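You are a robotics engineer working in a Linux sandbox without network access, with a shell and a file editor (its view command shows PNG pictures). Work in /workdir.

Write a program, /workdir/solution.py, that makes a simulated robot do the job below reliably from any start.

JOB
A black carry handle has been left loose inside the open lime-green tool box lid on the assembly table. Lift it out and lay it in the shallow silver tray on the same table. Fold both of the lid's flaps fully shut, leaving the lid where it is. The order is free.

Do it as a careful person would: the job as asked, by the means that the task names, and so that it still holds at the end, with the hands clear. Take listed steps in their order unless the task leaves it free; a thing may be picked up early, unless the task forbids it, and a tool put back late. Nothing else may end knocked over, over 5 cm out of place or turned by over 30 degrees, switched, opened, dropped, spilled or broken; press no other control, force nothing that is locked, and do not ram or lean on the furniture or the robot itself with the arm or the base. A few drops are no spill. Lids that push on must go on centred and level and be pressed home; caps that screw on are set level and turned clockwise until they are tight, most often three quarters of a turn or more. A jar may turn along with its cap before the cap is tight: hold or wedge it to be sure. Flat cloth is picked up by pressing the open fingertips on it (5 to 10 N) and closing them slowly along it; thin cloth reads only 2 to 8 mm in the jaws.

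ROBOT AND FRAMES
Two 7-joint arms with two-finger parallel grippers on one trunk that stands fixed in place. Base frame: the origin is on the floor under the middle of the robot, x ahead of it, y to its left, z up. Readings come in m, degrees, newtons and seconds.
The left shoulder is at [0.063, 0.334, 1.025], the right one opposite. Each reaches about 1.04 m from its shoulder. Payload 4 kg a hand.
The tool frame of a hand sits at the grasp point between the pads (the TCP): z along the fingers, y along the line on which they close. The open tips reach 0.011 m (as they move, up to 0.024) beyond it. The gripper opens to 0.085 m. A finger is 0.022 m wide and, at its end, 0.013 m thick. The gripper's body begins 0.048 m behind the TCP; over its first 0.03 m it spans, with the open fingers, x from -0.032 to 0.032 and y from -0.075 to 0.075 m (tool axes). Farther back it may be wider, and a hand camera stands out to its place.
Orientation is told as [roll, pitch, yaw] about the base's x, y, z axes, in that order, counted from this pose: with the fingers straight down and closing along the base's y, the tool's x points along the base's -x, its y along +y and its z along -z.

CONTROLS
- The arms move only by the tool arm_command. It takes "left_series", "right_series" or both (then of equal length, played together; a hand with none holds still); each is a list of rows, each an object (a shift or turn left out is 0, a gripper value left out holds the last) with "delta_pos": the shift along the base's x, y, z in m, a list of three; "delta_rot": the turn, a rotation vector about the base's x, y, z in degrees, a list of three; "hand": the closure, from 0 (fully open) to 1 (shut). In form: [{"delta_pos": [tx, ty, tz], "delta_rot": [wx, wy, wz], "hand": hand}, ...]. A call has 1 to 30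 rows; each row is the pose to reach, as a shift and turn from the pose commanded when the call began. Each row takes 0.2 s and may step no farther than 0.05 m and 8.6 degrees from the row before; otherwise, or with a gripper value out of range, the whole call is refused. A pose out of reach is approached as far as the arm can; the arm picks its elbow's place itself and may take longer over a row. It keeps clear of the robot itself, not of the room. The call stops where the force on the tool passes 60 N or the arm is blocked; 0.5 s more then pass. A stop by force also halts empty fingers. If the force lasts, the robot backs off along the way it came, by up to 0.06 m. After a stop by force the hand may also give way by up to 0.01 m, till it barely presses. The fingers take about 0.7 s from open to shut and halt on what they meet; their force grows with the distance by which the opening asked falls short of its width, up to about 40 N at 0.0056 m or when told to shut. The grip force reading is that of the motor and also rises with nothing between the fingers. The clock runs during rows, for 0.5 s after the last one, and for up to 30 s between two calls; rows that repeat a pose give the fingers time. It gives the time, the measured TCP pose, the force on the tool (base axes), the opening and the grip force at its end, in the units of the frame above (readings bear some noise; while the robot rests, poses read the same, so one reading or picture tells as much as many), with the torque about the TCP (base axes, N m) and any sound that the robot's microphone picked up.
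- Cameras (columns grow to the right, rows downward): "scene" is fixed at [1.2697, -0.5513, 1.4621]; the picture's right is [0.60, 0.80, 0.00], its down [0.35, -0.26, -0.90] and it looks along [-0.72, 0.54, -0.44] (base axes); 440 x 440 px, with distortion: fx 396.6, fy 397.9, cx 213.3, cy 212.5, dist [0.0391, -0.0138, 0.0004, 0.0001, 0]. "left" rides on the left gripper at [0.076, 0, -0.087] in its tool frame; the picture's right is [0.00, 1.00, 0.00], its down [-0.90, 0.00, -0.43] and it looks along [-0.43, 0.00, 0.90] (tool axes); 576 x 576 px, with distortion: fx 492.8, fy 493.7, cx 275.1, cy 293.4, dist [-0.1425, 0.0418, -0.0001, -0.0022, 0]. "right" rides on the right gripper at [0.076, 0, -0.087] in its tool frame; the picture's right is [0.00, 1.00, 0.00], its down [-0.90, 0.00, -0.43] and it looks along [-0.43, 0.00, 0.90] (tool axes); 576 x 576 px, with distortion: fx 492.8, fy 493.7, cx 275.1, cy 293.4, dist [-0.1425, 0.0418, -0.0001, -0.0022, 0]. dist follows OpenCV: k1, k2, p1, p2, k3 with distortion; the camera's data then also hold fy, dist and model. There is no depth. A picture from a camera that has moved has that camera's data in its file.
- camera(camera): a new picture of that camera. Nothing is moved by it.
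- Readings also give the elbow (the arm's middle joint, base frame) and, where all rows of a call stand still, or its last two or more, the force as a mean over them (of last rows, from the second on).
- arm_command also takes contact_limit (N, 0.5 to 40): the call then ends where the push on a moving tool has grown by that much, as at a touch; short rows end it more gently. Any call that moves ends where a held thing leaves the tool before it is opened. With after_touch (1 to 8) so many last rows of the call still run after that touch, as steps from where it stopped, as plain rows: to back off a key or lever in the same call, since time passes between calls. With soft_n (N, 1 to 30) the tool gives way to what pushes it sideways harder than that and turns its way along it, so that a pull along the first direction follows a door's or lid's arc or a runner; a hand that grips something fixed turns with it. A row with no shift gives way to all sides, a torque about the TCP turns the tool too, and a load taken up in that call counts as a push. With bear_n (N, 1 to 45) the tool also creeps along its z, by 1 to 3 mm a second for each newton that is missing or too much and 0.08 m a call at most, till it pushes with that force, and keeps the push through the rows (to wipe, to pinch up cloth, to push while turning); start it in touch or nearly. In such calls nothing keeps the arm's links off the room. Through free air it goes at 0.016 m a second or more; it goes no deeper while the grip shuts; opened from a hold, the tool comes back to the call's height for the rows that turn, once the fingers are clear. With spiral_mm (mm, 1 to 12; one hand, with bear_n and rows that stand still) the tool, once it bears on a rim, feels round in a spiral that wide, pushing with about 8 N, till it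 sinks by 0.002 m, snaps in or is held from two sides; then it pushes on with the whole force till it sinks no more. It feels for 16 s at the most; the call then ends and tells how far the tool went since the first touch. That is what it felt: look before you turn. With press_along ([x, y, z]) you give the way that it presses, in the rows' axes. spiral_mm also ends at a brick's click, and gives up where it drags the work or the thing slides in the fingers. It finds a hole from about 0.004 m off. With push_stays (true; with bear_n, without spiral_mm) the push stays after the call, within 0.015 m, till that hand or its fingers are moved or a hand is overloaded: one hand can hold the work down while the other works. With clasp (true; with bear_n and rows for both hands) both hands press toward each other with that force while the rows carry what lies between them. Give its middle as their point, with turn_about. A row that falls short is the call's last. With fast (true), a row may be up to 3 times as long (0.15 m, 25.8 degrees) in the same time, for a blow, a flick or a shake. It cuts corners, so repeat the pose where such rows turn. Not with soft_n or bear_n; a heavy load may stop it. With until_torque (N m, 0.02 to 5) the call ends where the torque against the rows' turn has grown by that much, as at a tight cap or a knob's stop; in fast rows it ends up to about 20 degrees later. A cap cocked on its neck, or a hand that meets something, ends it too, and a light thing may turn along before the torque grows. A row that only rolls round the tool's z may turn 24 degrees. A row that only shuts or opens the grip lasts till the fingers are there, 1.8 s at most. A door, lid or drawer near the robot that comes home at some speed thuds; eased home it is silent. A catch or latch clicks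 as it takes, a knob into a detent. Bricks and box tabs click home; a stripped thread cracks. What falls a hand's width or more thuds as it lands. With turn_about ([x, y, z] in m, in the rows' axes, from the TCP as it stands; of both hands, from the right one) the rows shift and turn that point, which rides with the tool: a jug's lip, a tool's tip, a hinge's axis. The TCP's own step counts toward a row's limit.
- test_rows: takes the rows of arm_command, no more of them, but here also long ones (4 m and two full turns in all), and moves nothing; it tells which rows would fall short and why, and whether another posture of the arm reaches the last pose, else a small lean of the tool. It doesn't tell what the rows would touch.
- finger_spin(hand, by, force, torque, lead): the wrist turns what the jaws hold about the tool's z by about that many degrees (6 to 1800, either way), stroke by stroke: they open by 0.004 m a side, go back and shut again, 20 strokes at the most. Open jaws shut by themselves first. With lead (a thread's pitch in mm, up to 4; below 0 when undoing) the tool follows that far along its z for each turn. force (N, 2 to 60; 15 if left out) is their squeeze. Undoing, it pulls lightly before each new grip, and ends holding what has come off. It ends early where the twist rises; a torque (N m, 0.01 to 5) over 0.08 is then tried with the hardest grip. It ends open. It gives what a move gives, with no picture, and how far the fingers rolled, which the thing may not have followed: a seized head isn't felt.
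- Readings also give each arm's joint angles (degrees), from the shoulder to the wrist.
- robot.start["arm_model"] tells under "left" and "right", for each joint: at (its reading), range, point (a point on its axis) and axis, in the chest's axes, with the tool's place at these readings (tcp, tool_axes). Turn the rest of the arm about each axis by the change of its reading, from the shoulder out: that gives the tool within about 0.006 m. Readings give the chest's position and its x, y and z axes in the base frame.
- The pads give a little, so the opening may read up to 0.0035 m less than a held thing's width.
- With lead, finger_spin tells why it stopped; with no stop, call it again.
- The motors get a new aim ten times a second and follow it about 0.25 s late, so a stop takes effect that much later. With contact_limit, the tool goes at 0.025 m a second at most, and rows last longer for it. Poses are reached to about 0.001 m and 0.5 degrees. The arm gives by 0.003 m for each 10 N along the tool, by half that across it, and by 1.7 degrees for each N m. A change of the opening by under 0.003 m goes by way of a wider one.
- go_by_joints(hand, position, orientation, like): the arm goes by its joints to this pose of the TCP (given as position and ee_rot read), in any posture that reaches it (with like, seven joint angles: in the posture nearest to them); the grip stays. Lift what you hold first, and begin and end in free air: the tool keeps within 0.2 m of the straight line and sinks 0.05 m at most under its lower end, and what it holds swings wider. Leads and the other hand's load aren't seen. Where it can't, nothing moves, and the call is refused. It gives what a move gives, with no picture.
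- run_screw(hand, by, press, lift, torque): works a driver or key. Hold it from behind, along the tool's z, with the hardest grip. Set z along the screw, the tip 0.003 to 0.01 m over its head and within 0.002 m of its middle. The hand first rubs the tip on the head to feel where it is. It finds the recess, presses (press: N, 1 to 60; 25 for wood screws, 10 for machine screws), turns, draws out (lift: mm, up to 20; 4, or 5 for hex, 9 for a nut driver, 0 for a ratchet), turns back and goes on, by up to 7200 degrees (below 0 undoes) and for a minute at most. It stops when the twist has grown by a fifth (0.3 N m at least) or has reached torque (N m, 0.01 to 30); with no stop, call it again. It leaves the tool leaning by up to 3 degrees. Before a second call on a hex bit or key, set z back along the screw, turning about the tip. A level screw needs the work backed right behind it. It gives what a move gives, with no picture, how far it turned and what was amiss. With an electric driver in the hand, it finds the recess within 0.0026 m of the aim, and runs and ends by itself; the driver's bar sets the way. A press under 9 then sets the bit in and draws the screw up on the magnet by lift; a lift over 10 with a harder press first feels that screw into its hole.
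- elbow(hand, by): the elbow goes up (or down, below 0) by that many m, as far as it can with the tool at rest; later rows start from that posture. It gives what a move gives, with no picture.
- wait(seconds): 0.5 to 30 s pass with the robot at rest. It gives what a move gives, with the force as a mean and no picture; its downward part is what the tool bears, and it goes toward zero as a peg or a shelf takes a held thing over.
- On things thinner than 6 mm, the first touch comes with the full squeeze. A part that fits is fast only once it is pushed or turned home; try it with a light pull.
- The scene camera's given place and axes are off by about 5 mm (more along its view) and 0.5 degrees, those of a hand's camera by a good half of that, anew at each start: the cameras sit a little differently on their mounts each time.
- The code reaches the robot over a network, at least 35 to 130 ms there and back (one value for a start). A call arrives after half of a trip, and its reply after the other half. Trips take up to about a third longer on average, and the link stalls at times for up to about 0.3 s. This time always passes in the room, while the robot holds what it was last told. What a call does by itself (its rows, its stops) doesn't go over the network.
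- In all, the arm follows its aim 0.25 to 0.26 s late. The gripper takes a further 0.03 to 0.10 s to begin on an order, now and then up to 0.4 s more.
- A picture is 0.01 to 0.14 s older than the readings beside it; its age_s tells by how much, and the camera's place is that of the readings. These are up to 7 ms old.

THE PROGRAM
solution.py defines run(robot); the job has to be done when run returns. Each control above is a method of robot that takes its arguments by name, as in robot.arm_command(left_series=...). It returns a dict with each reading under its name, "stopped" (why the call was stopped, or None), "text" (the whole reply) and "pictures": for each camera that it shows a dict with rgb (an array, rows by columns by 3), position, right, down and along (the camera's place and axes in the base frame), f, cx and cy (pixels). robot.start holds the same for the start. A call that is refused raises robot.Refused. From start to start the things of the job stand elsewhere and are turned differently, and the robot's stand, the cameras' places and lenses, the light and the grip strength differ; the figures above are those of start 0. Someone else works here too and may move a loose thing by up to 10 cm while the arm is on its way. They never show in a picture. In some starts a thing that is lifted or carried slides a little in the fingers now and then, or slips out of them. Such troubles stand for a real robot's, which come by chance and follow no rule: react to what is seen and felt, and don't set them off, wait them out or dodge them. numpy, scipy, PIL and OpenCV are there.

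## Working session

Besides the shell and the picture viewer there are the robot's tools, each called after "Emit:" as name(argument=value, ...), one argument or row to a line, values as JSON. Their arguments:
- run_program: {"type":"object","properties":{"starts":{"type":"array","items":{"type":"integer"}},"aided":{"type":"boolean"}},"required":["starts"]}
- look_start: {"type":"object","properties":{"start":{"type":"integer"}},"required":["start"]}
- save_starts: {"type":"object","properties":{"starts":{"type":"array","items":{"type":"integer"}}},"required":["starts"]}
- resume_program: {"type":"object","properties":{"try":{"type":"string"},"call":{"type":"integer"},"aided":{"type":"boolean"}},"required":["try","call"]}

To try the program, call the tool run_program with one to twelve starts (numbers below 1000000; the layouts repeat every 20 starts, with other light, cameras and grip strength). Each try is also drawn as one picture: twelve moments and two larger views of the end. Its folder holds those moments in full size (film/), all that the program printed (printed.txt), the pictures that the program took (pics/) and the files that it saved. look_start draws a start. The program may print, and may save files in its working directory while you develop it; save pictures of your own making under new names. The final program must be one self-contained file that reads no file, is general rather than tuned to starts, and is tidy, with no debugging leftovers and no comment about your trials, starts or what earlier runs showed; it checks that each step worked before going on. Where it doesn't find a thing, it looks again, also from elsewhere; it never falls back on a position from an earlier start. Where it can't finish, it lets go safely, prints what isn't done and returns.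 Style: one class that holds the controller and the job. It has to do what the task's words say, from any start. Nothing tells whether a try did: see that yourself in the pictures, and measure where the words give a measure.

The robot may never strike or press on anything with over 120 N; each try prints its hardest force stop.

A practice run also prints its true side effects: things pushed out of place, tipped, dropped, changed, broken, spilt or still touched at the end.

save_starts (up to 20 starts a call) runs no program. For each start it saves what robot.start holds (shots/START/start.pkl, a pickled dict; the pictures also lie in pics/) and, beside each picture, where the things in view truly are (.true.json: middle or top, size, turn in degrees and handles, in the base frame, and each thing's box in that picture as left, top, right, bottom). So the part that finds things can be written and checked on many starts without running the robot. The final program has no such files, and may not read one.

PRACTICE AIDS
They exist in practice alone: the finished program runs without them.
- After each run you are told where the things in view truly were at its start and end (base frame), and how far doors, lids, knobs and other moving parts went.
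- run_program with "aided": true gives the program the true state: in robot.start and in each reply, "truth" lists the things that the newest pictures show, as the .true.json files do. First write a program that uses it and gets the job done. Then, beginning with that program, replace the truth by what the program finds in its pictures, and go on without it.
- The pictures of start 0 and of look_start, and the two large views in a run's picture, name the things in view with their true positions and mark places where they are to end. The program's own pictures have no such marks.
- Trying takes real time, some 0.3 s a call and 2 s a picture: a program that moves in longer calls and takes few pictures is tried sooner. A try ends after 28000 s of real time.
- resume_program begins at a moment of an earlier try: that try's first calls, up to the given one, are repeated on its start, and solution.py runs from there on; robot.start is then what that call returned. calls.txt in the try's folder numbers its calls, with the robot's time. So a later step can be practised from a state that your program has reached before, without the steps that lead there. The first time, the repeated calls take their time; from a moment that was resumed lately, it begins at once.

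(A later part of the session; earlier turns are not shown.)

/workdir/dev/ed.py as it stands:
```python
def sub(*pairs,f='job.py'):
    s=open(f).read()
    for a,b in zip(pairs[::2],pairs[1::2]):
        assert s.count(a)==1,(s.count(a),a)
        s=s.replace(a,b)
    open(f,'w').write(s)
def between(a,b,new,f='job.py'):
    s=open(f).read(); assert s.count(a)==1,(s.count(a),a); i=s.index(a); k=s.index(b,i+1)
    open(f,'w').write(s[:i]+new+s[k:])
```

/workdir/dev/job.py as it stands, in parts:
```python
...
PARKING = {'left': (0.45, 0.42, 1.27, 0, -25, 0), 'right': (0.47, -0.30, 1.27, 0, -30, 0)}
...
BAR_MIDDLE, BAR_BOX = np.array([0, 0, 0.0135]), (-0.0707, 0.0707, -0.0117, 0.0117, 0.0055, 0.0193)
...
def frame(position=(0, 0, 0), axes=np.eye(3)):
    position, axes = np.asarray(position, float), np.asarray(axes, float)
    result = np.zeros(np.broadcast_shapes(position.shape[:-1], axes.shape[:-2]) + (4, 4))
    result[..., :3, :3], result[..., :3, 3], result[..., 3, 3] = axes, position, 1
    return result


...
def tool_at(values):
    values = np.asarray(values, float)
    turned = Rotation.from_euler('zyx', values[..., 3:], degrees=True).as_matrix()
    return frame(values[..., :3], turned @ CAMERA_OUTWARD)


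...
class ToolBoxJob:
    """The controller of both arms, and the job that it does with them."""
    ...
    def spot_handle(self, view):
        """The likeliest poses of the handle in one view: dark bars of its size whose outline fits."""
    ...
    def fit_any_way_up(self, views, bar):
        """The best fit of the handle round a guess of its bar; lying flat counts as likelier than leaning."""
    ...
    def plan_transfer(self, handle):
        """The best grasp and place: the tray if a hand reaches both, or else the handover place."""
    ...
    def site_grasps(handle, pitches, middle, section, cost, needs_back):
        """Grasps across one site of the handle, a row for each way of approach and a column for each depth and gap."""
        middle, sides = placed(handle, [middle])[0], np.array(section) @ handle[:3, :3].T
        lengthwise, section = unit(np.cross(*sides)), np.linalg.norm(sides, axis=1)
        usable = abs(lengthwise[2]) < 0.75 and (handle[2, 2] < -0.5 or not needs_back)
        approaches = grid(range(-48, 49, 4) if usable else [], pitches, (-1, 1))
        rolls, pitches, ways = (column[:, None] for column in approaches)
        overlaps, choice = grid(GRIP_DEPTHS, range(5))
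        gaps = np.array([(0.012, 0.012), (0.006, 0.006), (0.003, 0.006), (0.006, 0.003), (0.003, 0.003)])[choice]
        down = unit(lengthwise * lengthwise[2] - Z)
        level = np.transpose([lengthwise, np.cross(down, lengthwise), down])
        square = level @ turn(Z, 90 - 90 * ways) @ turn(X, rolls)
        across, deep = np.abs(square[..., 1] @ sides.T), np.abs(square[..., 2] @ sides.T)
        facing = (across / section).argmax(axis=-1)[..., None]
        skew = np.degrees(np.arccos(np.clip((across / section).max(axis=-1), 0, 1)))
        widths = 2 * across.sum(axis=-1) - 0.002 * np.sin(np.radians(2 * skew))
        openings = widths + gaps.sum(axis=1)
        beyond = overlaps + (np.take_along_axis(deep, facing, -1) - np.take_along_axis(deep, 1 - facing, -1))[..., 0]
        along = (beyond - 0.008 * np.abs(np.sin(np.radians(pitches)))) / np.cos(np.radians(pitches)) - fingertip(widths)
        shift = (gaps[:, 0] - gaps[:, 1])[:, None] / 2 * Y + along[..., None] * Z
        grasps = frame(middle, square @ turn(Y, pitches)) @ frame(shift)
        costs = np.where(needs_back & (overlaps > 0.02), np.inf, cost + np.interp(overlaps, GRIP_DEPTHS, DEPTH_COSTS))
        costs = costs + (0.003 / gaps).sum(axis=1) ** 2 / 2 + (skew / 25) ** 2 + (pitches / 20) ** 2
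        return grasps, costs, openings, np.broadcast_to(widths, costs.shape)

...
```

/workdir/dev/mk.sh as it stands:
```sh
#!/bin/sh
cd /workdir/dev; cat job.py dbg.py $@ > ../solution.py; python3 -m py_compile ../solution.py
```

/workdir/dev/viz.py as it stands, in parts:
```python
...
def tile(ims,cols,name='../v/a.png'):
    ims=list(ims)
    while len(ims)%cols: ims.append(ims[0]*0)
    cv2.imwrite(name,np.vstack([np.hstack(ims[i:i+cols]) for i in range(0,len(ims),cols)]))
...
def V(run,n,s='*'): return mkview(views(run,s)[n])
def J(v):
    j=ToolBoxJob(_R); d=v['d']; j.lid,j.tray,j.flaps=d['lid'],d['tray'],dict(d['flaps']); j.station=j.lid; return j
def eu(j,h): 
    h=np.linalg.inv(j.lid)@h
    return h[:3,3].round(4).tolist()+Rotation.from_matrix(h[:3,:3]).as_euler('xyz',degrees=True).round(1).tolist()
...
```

```bash
cd /workdir; ./an 066
```

```text
164 Dr (-0.18,0.26,0.86) Dl (-0.09,0.28,0.87) Dl (0.07,0.74,0.87) Dl (-0.10,0.69,0.88) (-0.16,0.64,0.88) OK t=310.8  
165 doubt nopick#24 (-0.05,0.10,0.97) drag#43 (-0.08,0.08,0.97) Dr (-0.12,0.31,0.86) Dl (-0.11,0.65,0.87) (-0.08,0.73,0.88) OK t=269.9  
166 Dr (-0.26,0.26,0.87) Dl (-0.19,0.74,0.87) (-0.11,0.78,0.87) OK t=228.0  
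167 doubt nopick#24 (-0.05,0.10,0.97) drag#43 (-0.05,0.06,0.97) Dr (-0.15,0.18,0.90 ERR0.006) doubt drag#80 (-0.15,0.18,0.90 ERR0.006) drag#111 (-0.14,0.18,0.90 ERR0.006) drag#139 (-0.15,0.18,0.90 ERR0.006) drag#171 (-0.14,0.18,0.91) drag#206 posture#208 (-0.14,0.24,0.86) Dl (-0.21,0.65,0.86) (-0.08,0.82,0.87) OK t=843.7  
168 Dr (-0.14,0.28,0.87) Dl (0.04,0.25,0.90) Dl (-0.15,0.43,1.05) Dl (-0.21,0.60,0.87) (-0.19,0.68,0.87) OK t=291.8  
169 SLIP Dr (-0.06,0.10,0.97) Dr (-0.14,0.42,0.86) (-0.19,0.32,0.86) SLIP (-0.19,0.34,0.87) SLIP (-0.16,0.40,0.86) Dl (-0.16,0.34,0.86) Dl (-0.14,0.38,0.87) doubt nopick#173 (-0.14,0.38,0.87) Dl (-0.14,0.29,0.86) Dl (-0.29,0.71,0.87) (-0.23,0.84,0.87) OK t=730.4  
170 doubt nopick#24 (-0.07,0.10,0.97) drag#43 (-0.07,0.07,0.97) Dr (-0.20,0.30,0.86) Dl (-0.19,0.46,1.04) Dl (-0.16,0.79,0.86) Dl (-0.08,0.79,0.87) (-0.00,0.78,0.86) Dl (0.07,0.84,0.87) OK t=459.6  
171 doubt nopick#24 (-0.08,0.10,0.97) drag#42 (-0.08,0.08,0.97) Dr (-0.12,0.26,0.87) Dl (-0.22,0.37,0.86) Dl (-0.18,0.40,0.86) Dl (-0.18,0.36,0.86) SLIP (-0.15,0.35,0.87) Dl (-0.06,0.25,0.88) Dl (-0.30,0.28,0.87) SLIP (-0.29,0.28,0.87) (-0.02,0.82,0.88) OK t=739.9  
172 Dr (-0.16,0.27,0.86) Dl (-0.16,0.31,0.86) Dl (-0.14,0.59,0.86) Dl (-0.23,0.74,0.89) (-0.32,0.76,0.88) OK t=373.3  
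173 doubt nopick#24 (-0.08,0.10,0.97) drag#42 (-0.08,0.07,0.97) Dr (-0.15,0.26,0.86) Dl (-0.15,0.49,1.05) Dl (-0.03,0.79,0.87) Dl (-0.15,0.82,0.88) (-0.19,0.84,0.88) OK t=445.3  
```

```bash
cd /workdir; ./lg 066 170 | cut -c1-250 | sed -n '/#8[0-9] /,$p'
```

```text
#85 v24 travel(left,T[-0.169,0.763,0.937,-39,-3,16]) -> False 
#85 v24 deliver -> [0.544,0.179,0.87] 
#88 v25 find_tray P[0.03,0.8229,0.854,0.0,0.0,140.0] TRUE [0.0306,0.8222,0.858] yaw -40.0 tilt 0
#96 v29 find_handle -> P[-0.1892,0.4597,1.0414,-84.3,0.0,91.3] q=0.75 TRUE [-0.1884,0.4592,1.042] yaw -179.0 tilt 90 [12s]
#96 v29 plan_transfer -> {hand=left grasp=T[-0.203,0.459,1.062,-89,0,0] o=0.041 w=0.017 grip_cost=3.428 place=T[0.02,0.811,0.887,-40,-4,4] to_tray=True cost=5.306}  [13s]
   #107 t=292.9 left stop=None ['heard: thud'] T[-0.187,0.765,0.933,-40,-3,4] F=[0.4,0.4,0.2]
DROP left at P[-0.1804,0.78,0.9426,-89.6,0.1,139.7]
#109 v31 travel(left,T[-0.186,0.767,0.933,-40,-4,4]) -> False 
#109 v31 deliver -> [0.538,0.449,0.87] 
#112 v32 find_tray P[0.0315,0.8231,0.854,0.0,0.0,140.0] TRUE [0.0306,0.8222,0.858] yaw -40.0 tilt 0
#116 v34 find_handle -> P[-0.1621,0.7919,0.8634,-89.6,0.2,119.7] q=0.79 TRUE [-0.1614,0.7912,0.864] yaw 30.0 tilt 94
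#116 v34 plan_transfer -> {hand=left grasp=T[-0.175,0.785,0.883,-60,-4,2] o=0.041 w=0.017 grip_cost=3.499 place=T[0.022,0.812,0.887,-40,-3,3] to_tray=True cost=5.607} 
DROP left at P[-0.0327,0.8123,0.9016,-90.0,0.4,133.1]
#128 v36 travel(left,T[0.022,0.812,0.906,-40,-3,3]) -> False 
#128 v36 deliver -> [0.702,0.488,0.874] 
#131 v37 find_tray P[0.03,0.8233,0.854,0.0,0.0,140.0] TRUE [0.0306,0.8222,0.858] yaw -40.0 tilt 0
#135 v39 find_handle -> P[-0.0783,0.7918,0.871,-180.0,-0.2,141.1] q=0.77 TRUE [-0.0774,0.7912,0.871] yaw 51.0 tilt 180
#135 v39 plan_transfer -> {hand=left grasp=T[-0.02,0.74,0.894,53,-14,12] o=0.051 w=0.027 grip_cost=10.235 place=T[0.087,0.77,0.899,52,-15,11] to_tray=True cost=10.235} 
better_places n=0 best=99.0 [12s]
#135 v39 shift_clear -> False  [12s]
   #146 t=395.2 left stop=F T[0.088,0.771,0.943,53,-14,12] F=[-0.5,0.0,0.9]
#148 v41 deliver -> [0.737,0.488,0.874] 
#153 v43 find_tray P[0.0901,0.8608,0.854,0.0,0.0,129.0] TRUE [0.0906,0.8592,0.858] yaw -51.0 tilt 0
#157 v45 find_handle -> P[-0.0042,0.7759,0.8634,89.9,0.0,125.7] q=0.68 TRUE [-0.0044,0.7752,0.864] yaw 36.0 tilt 94
#157 v45 plan_transfer -> {hand=left grasp=T[0.022,0.754,0.887,-53,-5,14] o=0.043 w=0.019 grip_cost=7.500 place=T[0.113,0.836,0.898,-46,-15,24] to_tray=True cost=11.787} 
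DROP left at P[0.0791,0.8496,0.8948,76.4,-0.1,128.5]
#170 v47 travel(left,T[0.113,0.836,0.917,-46,-15,24]) -> False 
#170 v47 deliver -> [0.799,0.525,0.874] 
#173 v48 find_tray P[0.0911,0.8595,0.854,0.0,0.0,129.0] TRUE [0.0906,0.8592,0.858] yaw -51.0 tilt 0
#177 v50 find_handle -> P[0.0705,0.84,0.8675,90.1,0.0,128.9] q=0.68 TRUE [0.0706,0.8392,0.868] yaw 39.0 tilt 94
RESULT OK drops left 1
end t=459.6 calls=177 undone=[1,-1] cpu=185
```

```bash
cd /workdir; sed -n 136,150p runs/066_start170/calls.txt; ls runs/066_start170/film; cd dev; cat > t65.py <<'E'
from viz import *
ims=[]
for n in (38,39,40,41):
    v=V(66,n,170); j=J(v)
    im=np.uint8(v['rgb'][...,::-1]).copy()
    print(n, v['d']['opening'], eu(j,v['d']['tool']), v['truth']['carry handle'])
    ims.append(cv2.resize(im,(480,480)))
tile(ims,4)
E
python3 t65.py
```

```text
136 380.1 s arm_command
137 384.2 s arm_command
138 384.3 s camera
139 385.3 s arm_command
140 387.9 s arm_command
141 388.0 s camera
142 389.1 s arm_command
143 390.5 s arm_command
144 392.6 s arm_command
145 394.2 s arm_command
146 395.2 s arm_command
147 396.4 s arm_command
148 398.4 s arm_command
149 402.0 s arm_command
150 403.2 s arm_command
00_0s.png
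01_21s.png
02_52s.png
03_72s.png
04_101s.png
05_132s.png
06_161s.png
07_214s.png
08_253s.png
09_300s.png
10_402s.png
11_460s.png
38 0.085 [-0.1586, 0.7283, 1.0061, -148.5, -38.8, -20.9] {'name': 'carry handle', 'centre': [0.637, 0.462, 0.871], 'size': [0.029, 0.19, 0.042], 'yaw': 51.0, 'tilt': 180, 'foot_top_z': [0.85, 0.892]}
39 0.0512 [-0.035, 0.731, 0.9407, 175.9, -17.7, 52.4] {'name': 'carry handle', 'centre': [0.637, 0.462, 0.871], 'size': [0.029, 0.19, 0.042], 'yaw': 51.0, 'tilt': 180, 'foot_top_z': [0.85, 0.892]}
40 0.0512 [-0.0198, 0.7385, 0.8948, 175.9, -17.8, 52.5] {'name': 'carry handle', 'centre': [0.637, 0.462, 0.871], 'size': [0.029, 0.19, 0.042], 'yaw': 51.0, 'tilt': 180, 'foot_top_z': [0.85, 0.892]}
41 0.085 [-0.0037, 0.8209, 1.1406, 180.0, -25.3, -0.0] {'name': 'carry handle', 'centre': [0.71, 0.446, 0.864], 'size': [0.029, 0.19, 0.042], 'yaw': 36.0, 'tilt': 94, 'foot_top_z': [0.848, 0.88]}
```

View /workdir/v/a.png

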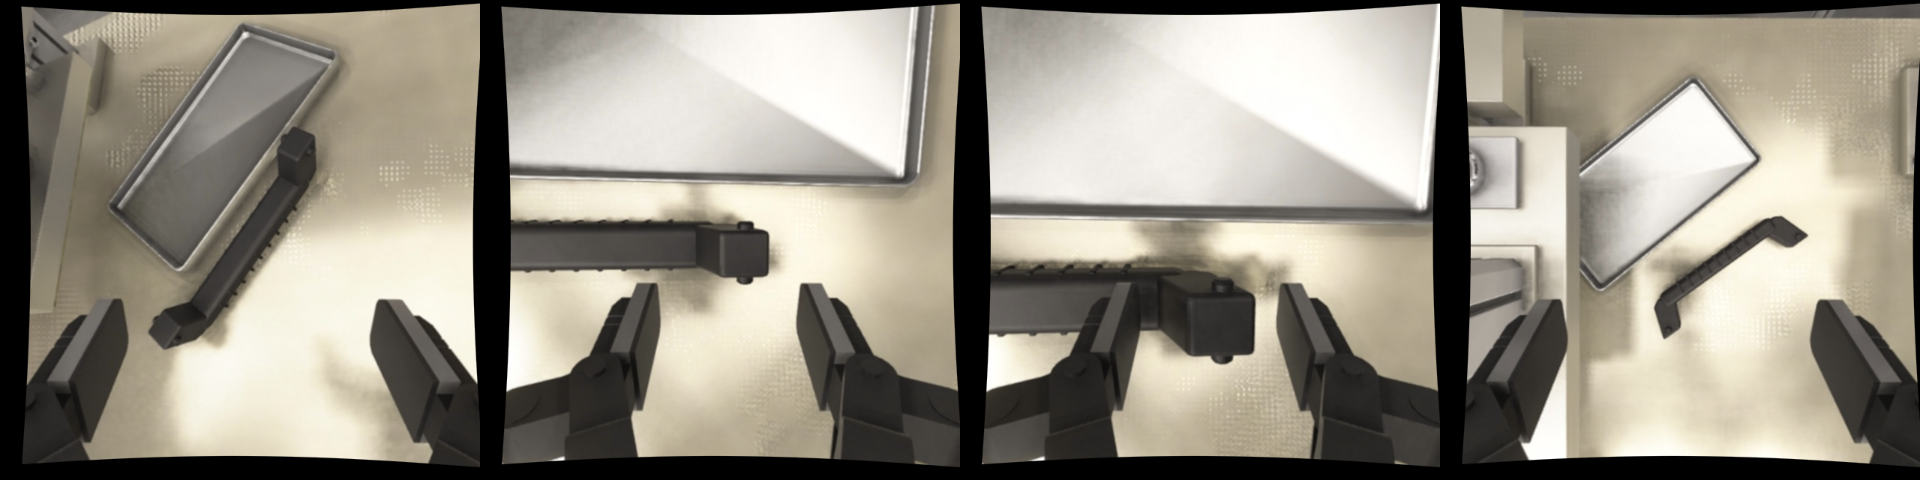

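```bash
cd /workdir/dev; cat > e65.py <<'E'
from ed import *
sub("""        costs = costs + (0.003 / gaps).sum(axis=1) ** 2 / 2 + (skew / 25) ** 2 + (pitches / 20) ** 2
""","""        bearable_skew = 25 if abs(lengthwise @ handle[:3, 0]) > 0.9 else 5  # A skew grip on a leg swings the bar.
        costs = costs + (0.003 / gaps).sum(axis=1) ** 2 / 2 + (skew / bearable_skew) ** 2 + (pitches / 20) ** 2
""")
E
python3 e65.py; cat > t66.py <<'E'
from viz import *
import job, job_065, time
for run,s,n in ((66,170,37),(62,140,26),(62,140,43),(62,140,54),(64,150,36),(62,144,48)):
    a,b=V(run,n,s),V(run,n+1,s); j=J(a)
    j.mounts={k:np.linalg.inv(a['d']['tool'])@a['camera'] for k in PARKING}
    g=j.spot_handle(a)[0]
    h,q=j.fit_any_way_up([a,b],g@frame(BAR_MIDDLE)); print(eu(j,h),q)
    o=job_065.ToolBoxJob.__new__(job_065.ToolBoxJob); o.__dict__.update(j.__dict__)
    for w in (o,j):
        t=time.time(); p=w.plan_transfer(h); G=np.linalg.inv(h)@p['grasp']
        print('  ',G[:3,3].round(3),'close',G[:3,1].round(2),'fing',G[:3,2].round(2),round(p['grip_cost'],1),round(p['cost'],1),p['to_tray'])
E
python3 t66.py; cd ..; grep -h "plan_transfer -> " runs/06[0-9]_*/log.txt runs/05[0-9]_*/log.txt | wc -l
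```

```text
[-0.0796, 0.7919, 0.871, -180.0, -0.2, 141.2] 0.7698863382731217
   [-0.078 -0.004 -0.024] close [-1.    0.   -0.07] fing [-0.07  0.31  0.95] 10.2 10.2 True
   [-0.079 -0.004 -0.023] close [-0.   -0.96  0.28] fing [-0.14  0.27  0.95] 10.9 10.9 True
[-0.1093, 0.2941, 0.871, -179.9, -0.1, 83.0] 0.7350495795800559
   [ 0.076  0.001 -0.028] close [-0.   -1.   -0.07] fing [ 0.31 -0.06  0.95] 11.3 20.4 True
   [ 0.076  0.001 -0.028] close [-0.   -1.   -0.07] fing [ 0.31 -0.06  0.95] 11.3 20.4 True
[-0.1022, 0.2946, 0.871, -179.9, -0.0, 85.4] 0.7284873688215923
   [ 0.076  0.001 -0.028] close [-0.   -1.   -0.07] fing [ 0.31 -0.07  0.95] 11.2 20.2 True
   [ 0.076  0.001 -0.028] close [-0.   -1.   -0.07] fing [ 0.31 -0.07  0.95] 11.2 20.2 True
[-0.1454, 0.653, 0.871, -180.0, -0.0, 43.1] 0.7777817711275942
   [ 0.081  0.002 -0.026] close [-0.99 -0.   -0.14] fing [-0.14 -0.14  0.98] 8.8 9.2 True
   [ 0.083  0.003 -0.025] close [-0.    0.98  0.21] fing [-0.14 -0.21  0.97] 10.7 10.8 True
[-0.2967, 0.5368, 0.8634, 87.6, 0.3, 115.5] 0.49507772350365165
   [0.039 0.026 0.022] close [-0.   -0.31  0.95] fing [-0.31 -0.9  -0.3 ] 10.4 17.9 True
   [0.039 0.026 0.022] close [-0.   -0.31  0.95] fing [-0.31 -0.9  -0.3 ] 10.4 17.9 True
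[-0.0688, 0.4991, 1.0431, -55.6, 5.5, 78.5] 0.6555236142207032
   [ 0.062 -0.011  0.027] close [-0.    0.77  0.64] fing [-0.31  0.61 -0.73] 24.1 24.2 True
   [ 0.062 -0.011  0.027] close [-0.    0.77  0.64] fing [-0.31  0.61 -0.73] 24.1 24.2 True
286
```

```bash
cd /workdir/dev; cat > t67.py <<'E'
from job import *
import re,glob,collections
for f in sorted(glob.glob('../runs/0[4-6][0-9]_*/log.txt')):
    L=open(f).read().split('\n'); H=None
    for i,l in enumerate(L):
        m=re.search(r'find_handle -> P\[(.*?)\]',l)
        if m: v=eval(m[1]); H=frame(v[:3],Rotation.from_euler('xyz',v[3:],degrees=True).as_matrix())
        m=re.search(r'plan_transfer -> .*?grasp=T\[(.*?)\].*?place=T\[(.*?)\]',l)
        if m and H is not None:
            G=np.linalg.inv(H)@tool_at(eval(m[1])); 
            if abs(G[0,3])<0.06 or G[2,3]>0.005: continue
            c=G[:3,1]; e=np.sign(G[0,3]); kind='Y' if abs(c[1])>0.7 else 'across'
            skew=np.degrees(np.arccos(min(1,abs(c[1]) if kind=='Y' else abs(c@np.array([e*.927,0,.375])))))
            out=[]
            for k in L[i+1:]:
                if 'find_handle' in k: out.append('-> '+re.search(r'P\[(.*?)\]',k)[1] if 'P[' in k else '?'); break
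                if 'DROP' in k: out.append('DROP')
                if 'held thing' in k: out.append('SLIP')
                if 'pick -> False' in k: out.append('nopick')
                if 'shift_clear -> True' in k: out.append('shift')
                q=re.search(r'stop=F T\[(.*?)\]',k)
                if q: out.append('F%+.3f'%(eval(q[1])[2]-eval(m[2])[2]))
            if 'shift' not in out: print(f[8:20],'up%.1f'%H[2,2],kind,'%.0f'%skew,' '.join(out)[:90])
E
python3 t67.py
```

```text
042_start16/ up-0.0 across 12 SLIP
043_start3/l up-1.0 across 72 nopick -> -0.1044, 0.9265, 0.882, 177.2, -8.7, -1.8
043_start3/l up-1.0 across 73 nopick -> -0.1013, 0.9311, 0.8809, 177.7, -6.5, -8.0
043_start3/l up-1.0 across 73 nopick -> -0.0997, 0.9319, 0.8827, -174.8, 6.3, 165.3
043_start8/l up-0.0 across 8 SLIP -> -0.1367, 0.263, 0.8841, 101.4, 15.0, 61.4
044_start117 up-1.0 across 26 SLIP -> -0.1752, 0.2664, 0.8711, -179.9, 0.0, 173.5
052_start117 up-1.0 across 30 nopick -> -0.1731, 0.3381, 0.8711, -180.0, -0.0, 50.0
052_start8/l up-1.0 across 18 SLIP -> -0.2724, 0.727, 0.8711, -180.0, 0.0, 24.6
052_start8/l up-1.0 across 10 -> -0.1883, 0.6775, 0.8752, 179.8, -0.2, 30.0
053_start126 up-1.0 Y 12 DROP -> -0.1018, 0.8425, 0.8795, 93.8, 2.6, 135.3
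055_start130 up-1.0 Y 12 nopick -> -0.1211, 0.2512, 0.8711, 180.0, -0.0, -0.9
055_start130 up-1.0 Y 12 DROP -> -0.1273, 0.8257, 0.8636, 90.3, 0.3, 100.3
055_start134 up-0.9 across 14 nopick -> -0.1095, 0.3531, 0.8689, 99.0, -1.0, 89.9
055_start135 up-1.0 across 10 DROP -> -0.0683, 0.2737, 0.8634, -89.9, 0.0, 31.0
055_start136 up-1.0 across 30 nopick -> -0.0641, 0.0969, 0.97, 179.9, 0.0, 0.7
055_start136 up-1.0 across 26 DROP -> -0.1672, 0.2528, 0.871, 179.9, -0.0, 162.8
055_start136 up-1.0 across 26 SLIP DROP -> -0.2083, 0.261, 0.8635, -90.3, 0.1, 144.6
055_start136 up-0.1 across 3 -> -0.0275, 0.8841, 0.8675, -89.9, 0.0, 166.5
055_start137 up-1.0 across 22 DROP -> -0.1653, 0.4562, 1.0513, 179.9, 0.1, 130.2
055_start137 up-1.0 across 10 DROP -> -0.2921, 0.6287, 0.8715, -0.1, -0.3, 14.0
062_start140 up0.0 across 0 DROP -> -0.1076, 0.3214, 0.8635, -89.8, -0.0, 132.5
062_start140 up-1.0 across 38 nopick -> -0.1068, 0.2901, 0.8711, -180.0, 0.0, 85.2
062_start140 up-1.0 across 38 nopick -> -0.1064, 0.2899, 0.8711, -180.0, -0.0, 85.2
062_start140 up-1.0 across 38 nopick -> -0.1063, 0.2907, 0.871, 179.9, -0.0, 85.3
062_start140 up-1.0 across 58 nopick -> -0.1014, 0.2953, 0.871, -180.0, -0.0, 85.3
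062_start140 up-1.0 Y 8 DROP -> -0.2099, 0.5787, 0.8635, 90.3, 0.1, 76.0
062_start140 up-1.0 across 14 nopick -> -0.0835, 0.6846, 0.8713, 179.9, -0.1, 42.9
062_start140 up-1.0 across 14 SLIP -> -0.0979, 0.6864, 0.8712, 179.9, -0.1, 40.9
062_start140 up-1.0 across 14 SLIP -> -0.1506, 0.7303, 0.8637, 89.9, -0.0, 33.3
062_start142 up-1.0 Y 28 DROP -> -0.0906, 0.3693, 0.8636, 90.0, -0.2, 177.6
062_start142 up-1.0 Y 12 DROP -> -0.1289, 0.3398, 0.871, 180.0, 0.0, 73.4
062_start145 up-1.0 across 10 DROP -> -0.1812, 0.5635, 0.8711, 180.0, -0.1, 100.2
062_start145 up-1.0 across 10 DROP -> -0.0824, 0.7377, 0.875, 180.0, 0.0, 21.2
065_start156 up-1.0 across 22 SLIP -> -0.042, 0.0878, 0.9626, 89.7, -0.0, -6.2
065_start156 up-1.0 across 18 -> -0.0329, 0.8834, 0.875, -180.0, 0.0, 174.3
066_start164 up-1.0 across 18 DROP -> -0.095, 0.6885, 0.8831, 176.1, -6.1, 55.6
066_start164 up-1.0 across 12 -> -0.1607, 0.6396, 0.8751, 179.9, -0.1, 22.4
066_start166 up-1.0 across 14 DROP -> -0.1896, 0.7358, 0.8736, 48.1, 0.2, 94.3
066_start168 up-1.0 across 10 DROP -> -0.213, 0.6045, 0.8735, -50.5, -1.3, 154.5
066_start169 up-1.0 across 26 DROP -> -0.1407, 0.4228, 0.8635, 90.2, -0.1, 150.9
066_start169 up-0.0 across 4 -> -0.1926, 0.3245, 0.8635, -90.2, -0.1, 3.1
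066_start169 up-1.0 across 26 nopick -> -0.1388, 0.3764, 0.8711, 180.0, -0.0, 125.4
066_start169 up-1.0 across 26 DROP -> -0.1404, 0.2935, 0.8635, -89.8, -0.1, 165.3
066_start170 up-1.0 across 26 -> -0.0042, 0.7759, 0.8634, 89.9, 0.0, 125.7
066_start171 up0.0 across 12 DROP -> -0.1759, 0.3964, 0.8635, 89.9, -0.0, 21.3
066_start171 up-1.0 across 14 DROP -> -0.0649, 0.2536, 0.8842, -89.7, 15.4, 112.8
066_start171 up-1.0 Y 8 SLIP -> -0.2879, 0.2768, 0.8711, -179.9, 0.0, 13.2
066_start171 up-1.0 Y 4 -> -0.0226, 0.8155, 0.8751, 180.0, 0.0, 173.4
066_start172 up-1.0 across 12 -> -0.315, 0.7604, 0.875, -180.0, 0.0, 163.1
066_start173 up-1.0 across 14 -> -0.1913, 0.8399, 0.875, -180.0, 0.0, 142.2
```

```bash
cd /workdir/dev; sed -i 's/> 0.9 else 5  # A skew grip/> 0.9 else 7  # A skew grip/' job.py; grep -n "bearable_skew" job.py; ./mk.sh drop.py
```

```text
1021:        bearable_skew = 25 if abs(lengthwise @ handle[:3, 0]) > 0.9 else 7  # A skew grip on a leg swings the bar.
1022:        costs = costs + (0.003 / gaps).sum(axis=1) ** 2 / 2 + (skew / bearable_skew) ** 2 + (pitches / 20) ** 2
```

Emit:
run_program(
  starts=[174,175,176,177,178,179,180,181,182,183],
  aided=true,
)

```text
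start 174: the program ran to its end; ended at 215 s after 83 calls; force stops 0; side effects: handle was dropped, not set down; picture: runs/067_start174/film.png
truly, at the start (base frame, m): carry handle middle [0.69, -0.205, 0.97], turned -90.0 degrees; weighing tray top [0.615, 0.514, 0.854], turned -149.0 degrees; left flap of lid number one middle [0.753, -0.155, 1.03], turned to 91.0 degrees (shut 0.0, open 98.0); right flap of lid number one middle [0.753, -0.403, 1.03], turned to 88.0 degrees (shut 0.0, open 98.0); left closing rod middle [0.598, -0.118, 0.981], turned to -0.0 degrees (shut 0.0, open 80.0); right closing rod middle [0.598, -0.443, 0.981], turned to -0.0 degrees (shut 0.0, open 80.0)
truly, at the end (base frame, m): carry handle middle [0.617, 0.517, 0.868], turned -61.0 degrees; weighing tray top [0.614, 0.518, 0.854], turned -151.0 degrees; left flap of lid number one middle [0.753, -0.155, 1.03], turned to 91.0 degrees (shut 0.0, open 98.0); right flap of lid number one middle [0.753, -0.403, 1.03], turned to 88.0 degrees (shut 0.0, open 98.0); weighing tray middle [0.614, 0.518, 0.858], turned -151.0 degrees; right press ram middle [0.728, 0.214, 0.947], slid to 0.0005 (shut 0.0, open 0.05); left press ram middle [0.745, 0.68, 0.95], slid to 0.0 (shut 0.0, open 0.05); right closing rod middle [0.598, -0.443, 0.981], turned to -0.0 degrees (shut 0.0, open 80.0); left closing rod middle [0.598, -0.118, 0.981], turned to -0.0 degrees (shut 0.0, open 80.0); tool box lid number one middle [0.752, -0.279, 0.967], turned -90.0 degrees
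truly, parts that move: left flap of lid number one turns from 0 (shut) to 98 (open) degrees: 91 at the start, 91 to 91 on the way, 91 at the end; right flap of lid number one turns from 0 (shut) to 98 (open) degrees: 88 at the start, 88 to 88 on the way, 88 at the end; left closing rod turns from 0 (shut) to 80 (open) degrees: -0 at the start, -0 to -0 on the way, -0 at the end; right closing rod turns from 0 (shut) to 80 (open) degrees: -0 at the start, -0 to -0 on the way, -0 at the end; left press ram slides from 0 (shut) to 50 (open) mm: 0 at the start, 0 to 0 on the way, 0 at the end; right press ram slides from 0 (shut) to 50 (open) mm: 0 at the start, 0 to 0.5 on the way, 0.5 at the end

start 175: the program ran to its end; ended at 818 s after 243 calls; force stops 0; side effects: handle was dropped, not set down; picture: runs/067_start175/film.png
truly, at the start (base frame, m): carry handle middle [0.627, -0.205, 0.97], turned -90.0 degrees; weighing tray top [0.649, 0.496, 0.854], turned -73.0 degrees; left flap of lid number one middle [0.692, -0.155, 1.03], turned to 91.1 degrees (shut 0.0, open 98.0); right flap of lid number one middle [0.692, -0.403, 1.03], turned to 88.0 degrees (shut 0.0, open 98.0); left closing rod middle [0.548, -0.117, 0.981], turned to -0.0 degrees (shut 0.0, open 80.0); right closing rod middle [0.548, -0.443, 0.981], turned to -0.0 degrees (shut 0.0, open 80.0); tool box lid number one middle [0.691, -0.279, 0.967], turned -90.0 degrees; right press ram middle [0.678, 0.214, 0.948], slid to 0.0 (shut 0.0, open 0.05)
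truly, at the end (base frame, m): carry handle middle [0.543, 0.196, 0.864], turned 96.0 degrees; weighing tray top [0.649, 0.496, 0.854], turned -73.0 degrees; left flap of lid number one middle [0.693, -0.2, 0.986], turned to -0.0 degrees (shut 0.0, open 98.0); right flap of lid number one middle [0.693, -0.359, 0.986], turned to -0.0 degrees (shut 0.0, open 98.0); right closing rod middle [0.548, -0.443, 0.981], turned to -0.0 degrees (shut 0.0, open 80.0); tool box lid number one middle [0.691, -0.279, 0.967], turned -90.0 degrees; left closing rod middle [0.548, -0.117, 0.981], turned to -0.0 degrees (shut 0.0, open 80.0); right press ram middle [0.678, 0.214, 0.948], slid to 0.0 (shut 0.0, open 0.05)
truly, parts that move: left flap of lid number one turns from 0 (shut) to 98 (open) degrees: 91.1 at the start, -0 to 91.1 on the way, -0 at the end; right flap of lid number one turns from 0 (shut) to 98 (open) degrees: 88 at the start, -0 to 88 on the way, -0 at the end; left closing rod turns from 0 (shut) to 80 (open) degrees: -0 at the start, -0 to -0 on the way, -0 at the end; right closing rod turns from 0 (shut) to 80 (open) degrees: -0 at the start, -0 to -0 on the way, -0 at the end; right press ram slides from 0 (shut) to 50 (open) mm: 0 at the start, 0 to 0 on the way, 0 at the end; left press ram slides from 0 (shut) to 50 (open) mm: 0 at the start, 0 to 0 on the way, 0 at the end
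Stopped: the handle is not to be seen.

start 176: the program ran to its end; ended at 836 s after 290 calls; force stops 0; side effects: handle was dropped, not set down; picture: runs/067_start176/film.png
truly, at the start (base frame, m): carry handle middle [0.64, -0.255, 0.97], turned -90.0 degrees; weighing tray top [0.67, 0.557, 0.854], turned 172.0 degrees; left flap of lid number one middle [0.703, -0.205, 1.03], turned to 91.0 degrees (shut 0.0, open 98.0); right flap of lid number one middle [0.703, -0.453, 1.03], turned to 88.0 degrees (shut 0.0, open 98.0); left closing rod middle [0.548, -0.168, 0.981], turned to -0.0 degrees (shut 0.0, open 80.0); right closing rod middle [0.548, -0.493, 0.981], turned to -0.0 degrees (shut 0.0, open 80.0); tool box lid number one middle [0.702, -0.329, 0.967], turned -90.0 degrees; right press ram middle [0.678, 0.164, 0.948], slid to 0.0 (shut 0.0, open 0.05)
truly, at the end (base frame, m): carry handle middle [0.669, 0.544, 0.875], turned 84.0 degrees; weighing tray top [0.67, 0.557, 0.854], turned 172.0 degrees; left flap of lid number one middle [0.703, -0.205, 1.03], turned to 91.1 degrees (shut 0.0, open 98.0); right flap of lid number one middle [0.703, -0.453, 1.03], turned to 87.9 degrees (shut 0.0, open 98.0); left press ram middle [0.695, 0.63, 0.95], slid to 0.0 (shut 0.0, open 0.05); weighing tray middle [0.67, 0.557, 0.858], turned 172.0 degrees; right press ram middle [0.678, 0.164, 0.948], slid to 0.0 (shut 0.0, open 0.05); left closing rod middle [0.548, -0.168, 0.981], turned to -0.0 degrees (shut 0.0, open 80.0); right closing rod middle [0.548, -0.493, 0.981], turned to -0.0 degrees (shut 0.0, open 80.0); tool box lid number one middle [0.702, -0.329, 0.967], turned -90.0 degrees
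truly, parts that move: left flap of lid number one turns from 0 (shut) to 98 (open) degrees: 91 at the start, 91 to 91.1 on the way, 91.1 at the end; right flap of lid number one turns from 0 (shut) to 98 (open) degrees: 88 at the start, 87.9 to 88 on the way, 87.9 at the end; left closing rod turns from 0 (shut) to 80 (open) degrees: -0 at the start, -0 to -0 on the way, -0 at the end; right closing rod turns from 0 (shut) to 80 (open) degrees: -0 at the start, -0 to -0 on the way, -0 at the end; right press ram slides from 0 (shut) to 50 (open) mm: 0 at the start, 0 to 0 on the way, 0 at the end; left press ram slides from 0 (shut) to 50 (open) mm: 0 at the start, 0 to 0 on the way, 0 at the end

start 177: the program ran to its end; ended at 360 s after 130 calls; force stops 0; side effects: handle was dropped, not set down; picture: runs/067_start177/film.png
truly, at the start (base frame, m): carry handle middle [0.64, -0.205, 0.97], turned -90.0 degrees; weighing tray top [0.74, 0.417, 0.854], turned 0.0 degrees; left flap of lid number one middle [0.703, -0.155, 1.03], turned to 91.0 degrees (shut 0.0, open 98.0); right flap of lid number one middle [0.703, -0.403, 1.03], turned to 88.0 degrees (shut 0.0, open 98.0); left closing rod middle [0.548, -0.117, 0.981], turned to -0.0 degrees (shut 0.0, open 80.0); right press ram middle [0.678, 0.214, 0.948], slid to 0.0 (shut 0.0, open 0.05); right closing rod middle [0.548, -0.443, 0.981], turned to -0.0 degrees (shut 0.0, open 80.0)
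truly, at the end (base frame, m): carry handle middle [0.738, 0.416, 0.875], turned 87.0 degrees; weighing tray top [0.74, 0.417, 0.854], turned 0.0 degrees; left flap of lid number one middle [0.703, -0.155, 1.03], turned to 91.0 degrees (shut 0.0, open 98.0); right flap of lid number one middle [0.703, -0.403, 1.03], turned to 88.0 degrees (shut 0.0, open 98.0); weighing tray middle [0.74, 0.417, 0.858], turned 0.0 degrees; right press ram middle [0.678, 0.214, 0.948], slid to 0.0005 (shut 0.0, open 0.05); right closing rod middle [0.548, -0.443, 0.981], turned to -0.0 degrees (shut 0.0, open 80.0); left closing rod middle [0.548, -0.117, 0.981], turned to -0.0 degrees (shut 0.0, open 80.0); tool box lid number one middle [0.702, -0.279, 0.967], turned -90.0 degrees
truly, parts that move: left flap of lid number one turns from 0 (shut) to 98 (open) degrees: 91 at the start, 91 to 91 on the way, 91 at the end; right flap of lid number one turns from 0 (shut) to 98 (open) degrees: 88 at the start, 88 to 88 on the way, 88 at the end; left closing rod turns from 0 (shut) to 80 (open) degrees: -0 at the start, -0 to -0 on the way, -0 at the end; right press ram slides from 0 (shut) to 50 (open) mm: 0 at the start, 0 to 0.5 on the way, 0.5 at the end; right closing rod turns from 0 (shut) to 80 (open) degrees: -0 at the start, -0 to -0 on the way, -0 at the end; left press ram slides from 0 (shut) to 50 (open) mm: 0 at the start, 0 to 0 on the way, 0 at the end

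start 178: the program ran to its end; ended at 682 s after 246 calls; force stops 0; side effects: handle was dropped, not set down; picture: runs/067_start178/film.png
truly, at the start (base frame, m): carry handle middle [0.69, -0.205, 0.97], turned -90.0 degrees; weighing tray top [0.771, 0.363, 0.854], turned 20.0 degrees; left flap of lid number one middle [0.753, -0.155, 1.03], turned to 91.0 degrees (shut 0.0, open 98.0); right flap of lid number one middle [0.753, -0.403, 1.03], turned to 88.0 degrees (shut 0.0, open 98.0); left closing rod middle [0.598, -0.118, 0.981], turned to -0.0 degrees (shut 0.0, open 80.0)
truly, at the end (base frame, m): carry handle middle [0.86, 0.021, 0.89], turned -90.0 degrees; weighing tray top [0.771, 0.363, 0.854], turned 20.0 degrees; left flap of lid number one middle [0.754, -0.201, 0.986], turned to -0.0 degrees (shut 0.0, open 98.0); right flap of lid number one middle [0.753, -0.36, 0.986], turned to -0.0 degrees (shut 0.0, open 98.0); left closing rod middle [0.598, -0.118, 0.981], turned to -0.0 degrees (shut 0.0, open 80.0); right press ram middle [0.728, 0.214, 0.948], slid to 0.0 (shut 0.0, open 0.05); tool box lid number one middle [0.752, -0.279, 0.967], turned -90.0 degrees; right closing rod middle [0.598, -0.443, 0.981], turned to -0.0 degrees (shut 0.0, open 80.0); weighing tray middle [0.771, 0.363, 0.858], turned 20.0 degrees
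truly, parts that move: left flap of lid number one turns from 0 (shut) to 98 (open) degrees: 91 at the start, -0 to 91.5 on the way, -0 at the end; right flap of lid number one turns from 0 (shut) to 98 (open) degrees: 88 at the start, -0 to 88 on the way, -0 at the end; left closing rod turns from 0 (shut) to 80 (open) degrees: -0 at the start, -0 to -0 on the way, -0 at the end; right closing rod turns from 0 (shut) to 80 (open) degrees: -0 at the start, -0 to -0 on the way, -0 at the end; left press ram slides from 0 (shut) to 50 (open) mm: 0 at the start, 0 to 0 on the way, 0 at the end; right press ram slides from 0 (shut) to 50 (open) mm: 0 at the start, 0 to 0 on the way, 0 at the end
Stopped: there is no room to grip the handle.

start 179: the program ran to its end; ended at 237 s after 87 calls; force stops 0; side effects: handle was dropped, not set down; picture: runs/067_start179/film.png
truly, at the start (base frame, m): carry handle middle [0.59, -0.205, 0.97], turned -90.0 degrees; left flap of lid number one middle [0.653, -0.155, 1.03], turned to 91.0 degrees (shut 0.0, open 98.0); right flap of lid number one middle [0.653, -0.403, 1.03], turned to 88.0 degrees (shut 0.0, open 98.0); left closing rod middle [0.498, -0.117, 0.981], turned to -0.0 degrees (shut 0.0, open 80.0); right closing rod middle [0.498, -0.443, 0.981], turned to -0.0 degrees (shut 0.0, open 80.0); right press ram middle [0.628, 0.214, 0.948], slid to 0.0 (shut 0.0, open 0.05); tool box lid number one middle [0.652, -0.279, 0.967], turned -90.0 degrees
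truly, at the end (base frame, m): carry handle middle [0.594, 0.342, 0.868], turned -73.0 degrees; weighing tray top [0.593, 0.341, 0.854], turned -164.0 degrees; left flap of lid number one middle [0.653, -0.155, 1.03], turned to 91.3 degrees (shut 0.0, open 98.0); right flap of lid number one middle [0.653, -0.403, 1.03], turned to 88.0 degrees (shut 0.0, open 98.0); weighing tray middle [0.593, 0.341, 0.858], turned -164.0 degrees; right press ram middle [0.628, 0.214, 0.948], slid to 0.0 (shut 0.0, open 0.05); left press ram middle [0.645, 0.68, 0.95], slid to 0.0 (shut 0.0, open 0.05); right closing rod middle [0.498, -0.443, 0.981], turned to -0.0 degrees (shut 0.0, open 80.0); left closing rod middle [0.498, -0.117, 0.981], turned to -0.0 degrees (shut 0.0, open 80.0); tool box lid number one middle [0.652, -0.279, 0.967], turned -90.0 degrees
truly, parts that move: left flap of lid number one turns from 0 (shut) to 98 (open) degrees: 91 at the start, 91 to 91.3 on the way, 91.3 at the end; right flap of lid number one turns from 0 (shut) to 98 (open) degrees: 88 at the start, 88 to 88 on the way, 88 at the end; left closing rod turns from 0 (shut) to 80 (open) degrees: -0 at the start, -0 to -0 on the way, -0 at the end; right closing rod turns from 0 (shut) to 80 (open) degrees: -0 at the start, -0 to -0 on the way, -0 at the end; right press ram slides from 0 (shut) to 50 (open) mm: 0 at the start, 0 to 0 on the way, 0 at the end; left press ram slides from 0 (shut) to 50 (open) mm: 0 at the start, 0 to 0 on the way, 0 at the end

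start 180: the program ran to its end; ended at 493 s after 163 calls; force stops 0; side effects: handle was dropped, not set down; picture: runs/067_start180/film.png
truly, at the start (base frame, m): carry handle middle [0.64, -0.205, 0.97], turned -90.0 degrees; left flap of lid number one middle [0.703, -0.155, 1.03], turned to 91.0 degrees (shut 0.0, open 98.0); right flap of lid number one middle [0.703, -0.403, 1.03], turned to 88.0 degrees (shut 0.0, open 98.0); left closing rod middle [0.548, -0.118, 0.981], turned to -0.0 degrees (shut 0.0, open 80.0); right closing rod middle [0.548, -0.443, 0.981], turned to -0.0 degrees (shut 0.0, open 80.0); tool box lid number one middle [0.702, -0.279, 0.967], turned -90.0 degrees
truly, at the end (base frame, m): carry handle middle [0.624, 0.586, 0.875], turned 63.0 degrees; weighing tray top [0.624, 0.587, 0.854], turned -27.0 degrees; left flap of lid number one middle [0.703, -0.155, 1.03], turned to 91.0 degrees (shut 0.0, open 98.0); right flap of lid number one middle [0.703, -0.403, 1.03], turned to 88.0 degrees (shut 0.0, open 98.0); weighing tray middle [0.624, 0.587, 0.858], turned -27.0 degrees; left press ram middle [0.695, 0.68, 0.95], slid to 0.0 (shut 0.0, open 0.05); right press ram middle [0.678, 0.214, 0.948], slid to 0.0 (shut 0.0, open 0.05); right closing rod middle [0.548, -0.443, 0.981], turned to -0.0 degrees (shut 0.0, open 80.0); left closing rod middle [0.548, -0.118, 0.981], turned to -0.0 degrees (shut 0.0, open 80.0); tool box lid number one middle [0.702, -0.279, 0.967], turned -90.0 degrees
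truly, parts that move: left flap of lid number one turns from 0 (shut) to 98 (open) degrees: 91 at the start, 91 to 91 on the way, 91 at the end; right flap of lid number one turns from 0 (shut) to 98 (open) degrees: 88 at the start, 88 to 88 on the way, 88 at the end; left closing rod turns from 0 (shut) to 80 (open) degrees: -0 at the start, -0 to -0 on the way, -0 at the end; right closing rod turns from 0 (shut) to 80 (open) degrees: -0 at the start, -0 to -0 on the way, -0 at the end; right press ram slides from 0 (shut) to 50 (open) mm: 0 at the start, 0 to 0 on the way, 0 at the end; left press ram slides from 0 (shut) to 50 (open) mm: 0 at the start, 0 to 0 on the way, 0 at the end

start 181: the program ran to its end; ended at 652 s after 199 calls; force stops 0; side effects: handle was dropped, not set down; picture: runs/067_start181/film.png
truly, at the start (base frame, m): carry handle middle [0.632, -0.205, 0.97], turned -90.0 degrees; weighing tray top [0.474, 0.46, 0.854], turned 24.0 degrees; left flap of lid number one middle [0.695, -0.155, 1.03], turned to 91.0 degrees (shut 0.0, open 98.0); right flap of lid number one middle [0.695, -0.403, 1.03], turned to 88.0 degrees (shut 0.0, open 98.0); left closing rod middle [0.548, -0.118, 0.981], turned to -0.0 degrees (shut 0.0, open 80.0); right closing rod middle [0.548, -0.443, 0.981], turned to -0.0 degrees (shut 0.0, open 80.0); right press ram middle [0.678, 0.214, 0.948], slid to 0.0 (shut 0.0, open 0.05); tool box lid number one middle [0.694, -0.279, 0.967], turned -90.0 degrees
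truly, at the end (base frame, m): carry handle middle [0.474, 0.459, 0.868], turned -66.0 degrees; weighing tray top [0.474, 0.46, 0.854], turned 24.0 degrees; left flap of lid number one middle [0.695, -0.152, 1.03], turned to 94.7 degrees (shut 0.0, open 98.0); right flap of lid number one middle [0.695, -0.403, 1.03], turned to 88.0 degrees (shut 0.0, open 98.0); weighing tray middle [0.474, 0.46, 0.858], turned 24.0 degrees; right closing rod middle [0.548, -0.443, 0.981], turned to -0.0 degrees (shut 0.0, open 80.0); left press ram middle [0.695, 0.68, 0.95], slid to 0.0 (shut 0.0, open 0.05); left closing rod middle [0.548, -0.118, 0.981], turned to -0.0 degrees (shut 0.0, open 80.0); tool box lid number one middle [0.694, -0.279, 0.967], turned -90.0 degrees; right press ram middle [0.678, 0.214, 0.948], slid to 0.0 (shut 0.0, open 0.05)
truly, parts that move: left flap of lid number one turns from 0 (shut) to 98 (open) degrees: 91 at the start, 91 to 94.7 on the way, 94.7 at the end; right flap of lid number one turns from 0 (shut) to 98 (open) degrees: 88 at the start, 88 to 88 on the way, 88 at the end; left closing rod turns from 0 (shut) to 80 (open) degrees: -0 at the start, -0 to -0 on the way, -0 at the end; right closing rod turns from 0 (shut) to 80 (open) degrees: -0 at the start, -0 to -0 on the way, -0 at the end; right press ram slides from 0 (shut) to 50 (open) mm: 0 at the start, 0 to 0 on the way, 0 at the end; left press ram slides from 0 (shut) to 50 (open) mm: 0 at the start, 0 to 0 on the way, 0 at the end

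start 182: the program ran to its end; ended at 622 s after 216 calls; force stops 0; side effects: handle was dropped, not set down; picture: runs/067_start182/film.png
truly, at the start (base frame, m): carry handle middle [0.65, -0.155, 0.97], turned -90.0 degrees; weighing tray top [0.417, 0.401, 0.854], turned -165.0 degrees; left flap of lid number one middle [0.713, -0.105, 1.03], turned to 91.0 degrees (shut 0.0, open 98.0); right flap of lid number one middle [0.713, -0.353, 1.03], turned to 88.0 degrees (shut 0.0, open 98.0); left closing rod middle [0.548, -0.068, 0.981], turned to -0.0 degrees (shut 0.0, open 80.0); right closing rod middle [0.548, -0.393, 0.981], turned to -0.0 degrees (shut 0.0, open 80.0); right press ram middle [0.678, 0.264, 0.948], slid to 0.0 (shut 0.0, open 0.05)
truly, at the end (base frame, m): carry handle middle [0.418, 0.402, 0.868], turned -74.0 degrees; weighing tray top [0.417, 0.401, 0.854], turned -165.0 degrees; left flap of lid number one middle [0.713, -0.104, 1.03], turned to 92.3 degrees (shut 0.0, open 98.0); right flap of lid number one middle [0.713, -0.353, 1.03], turned to 88.0 degrees (shut 0.0, open 98.0); weighing tray middle [0.417, 0.401, 0.858], turned -165.0 degrees; right closing rod middle [0.548, -0.393, 0.981], turned to -0.0 degrees (shut 0.0, open 80.0); left closing rod middle [0.548, -0.068, 0.981], turned to 0.2 degrees (shut 0.0, open 80.0); right press ram middle [0.678, 0.264, 0.948], slid to 0.0004 (shut 0.0, open 0.05); tool box lid number one middle [0.712, -0.229, 0.967], turned -90.0 degrees; left press ram middle [0.695, 0.73, 0.95], slid to 0.0 (shut 0.0, open 0.05)
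truly, parts that move: left flap of lid number one turns from 0 (shut) to 98 (open) degrees: 91 at the start, 91 to 92.3 on the way, 92.3 at the end; right flap of lid number one turns from 0 (shut) to 98 (open) degrees: 88 at the start, 88 to 88 on the way, 88 at the end; left closing rod turns from 0 (shut) to 80 (open) degrees: -0 at the start, -0 to 0.2 on the way, 0.2 at the end; right closing rod turns from 0 (shut) to 80 (open) degrees: -0 at the start, -0 to -0 on the way, -0 at the end; right press ram slides from 0 (shut) to 50 (open) mm: 0 at the start, 0 to 0.4 on the way, 0.4 at the end; left press ram slides from 0 (shut) to 50 (open) mm: 0 at the start, 0 to 0 on the way, 0 at the end

start 183: the program ran to its end; ended at 258 s after 86 calls; force stops 0; side effects: handle was dropped, not set down; picture: runs/067_start183/film.png
truly, at the start (base frame, m): carry handle middle [0.69, -0.255, 0.97], turned -90.0 degrees; weighing tray top [0.796, 0.527, 0.854], turned 142.0 degrees; left flap of lid number one middle [0.753, -0.205, 1.03], turned to 91.0 degrees (shut 0.0, open 98.0); right flap of lid number one middle [0.753, -0.453, 1.03], turned to 88.0 degrees (shut 0.0, open 98.0); left closing rod middle [0.598, -0.168, 0.981], turned to -0.0 degrees (shut 0.0, open 80.0); right closing rod middle [0.598, -0.493, 0.981], turned to -0.0 degrees (shut 0.0, open 80.0); right press ram middle [0.728, 0.164, 0.948], slid to 0.0 (shut 0.0, open 0.05)
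truly, at the end (base frame, m): carry handle middle [0.81, 0.533, 0.875], turned -138.0 degrees; weighing tray top [0.796, 0.527, 0.854], turned 142.0 degrees; left flap of lid number one middle [0.753, -0.205, 1.03], turned to 91.0 degrees (shut 0.0, open 98.0); right flap of lid number one middle [0.753, -0.453, 1.03], turned to 88.0 degrees (shut 0.0, open 98.0); left press ram middle [0.745, 0.63, 0.95], slid to 0.0001 (shut 0.0, open 0.05); weighing tray middle [0.796, 0.527, 0.858], turned 142.0 degrees; right press ram middle [0.728, 0.164, 0.948], slid to 0.0 (shut 0.0, open 0.05); left closing rod middle [0.598, -0.168, 0.981], turned to -0.0 degrees (shut 0.0, open 80.0); right closing rod middle [0.598, -0.493, 0.981], turned to -0.0 degrees (shut 0.0, open 80.0); tool box lid number one middle [0.752, -0.329, 0.967], turned -90.0 degrees
truly, parts that move: left flap of lid number one turns from 0 (shut) to 98 (open) degrees: 91 at the start, 91 to 91 on the way, 91 at the end; right flap of lid number one turns from 0 (shut) to 98 (open) degrees: 88 at the start, 88 to 88 on the way, 88 at the end; left closing rod turns from 0 (shut) to 80 (open) degrees: -0 at the start, -0 to -0 on the way, -0 at the end; right closing rod turns from 0 (shut) to 80 (open) degrees: -0 at the start, -0 to -0 on the way, -0 at the end; right press ram slides from 0 (shut) to 50 (open) mm: 0 at the start, 0 to 0 on the way, 0 at the end; left press ram slides from 0 (shut) to 50 (open) mm: 0 at the start, 0 to 0.1 on the way, 0.1 at the end
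```

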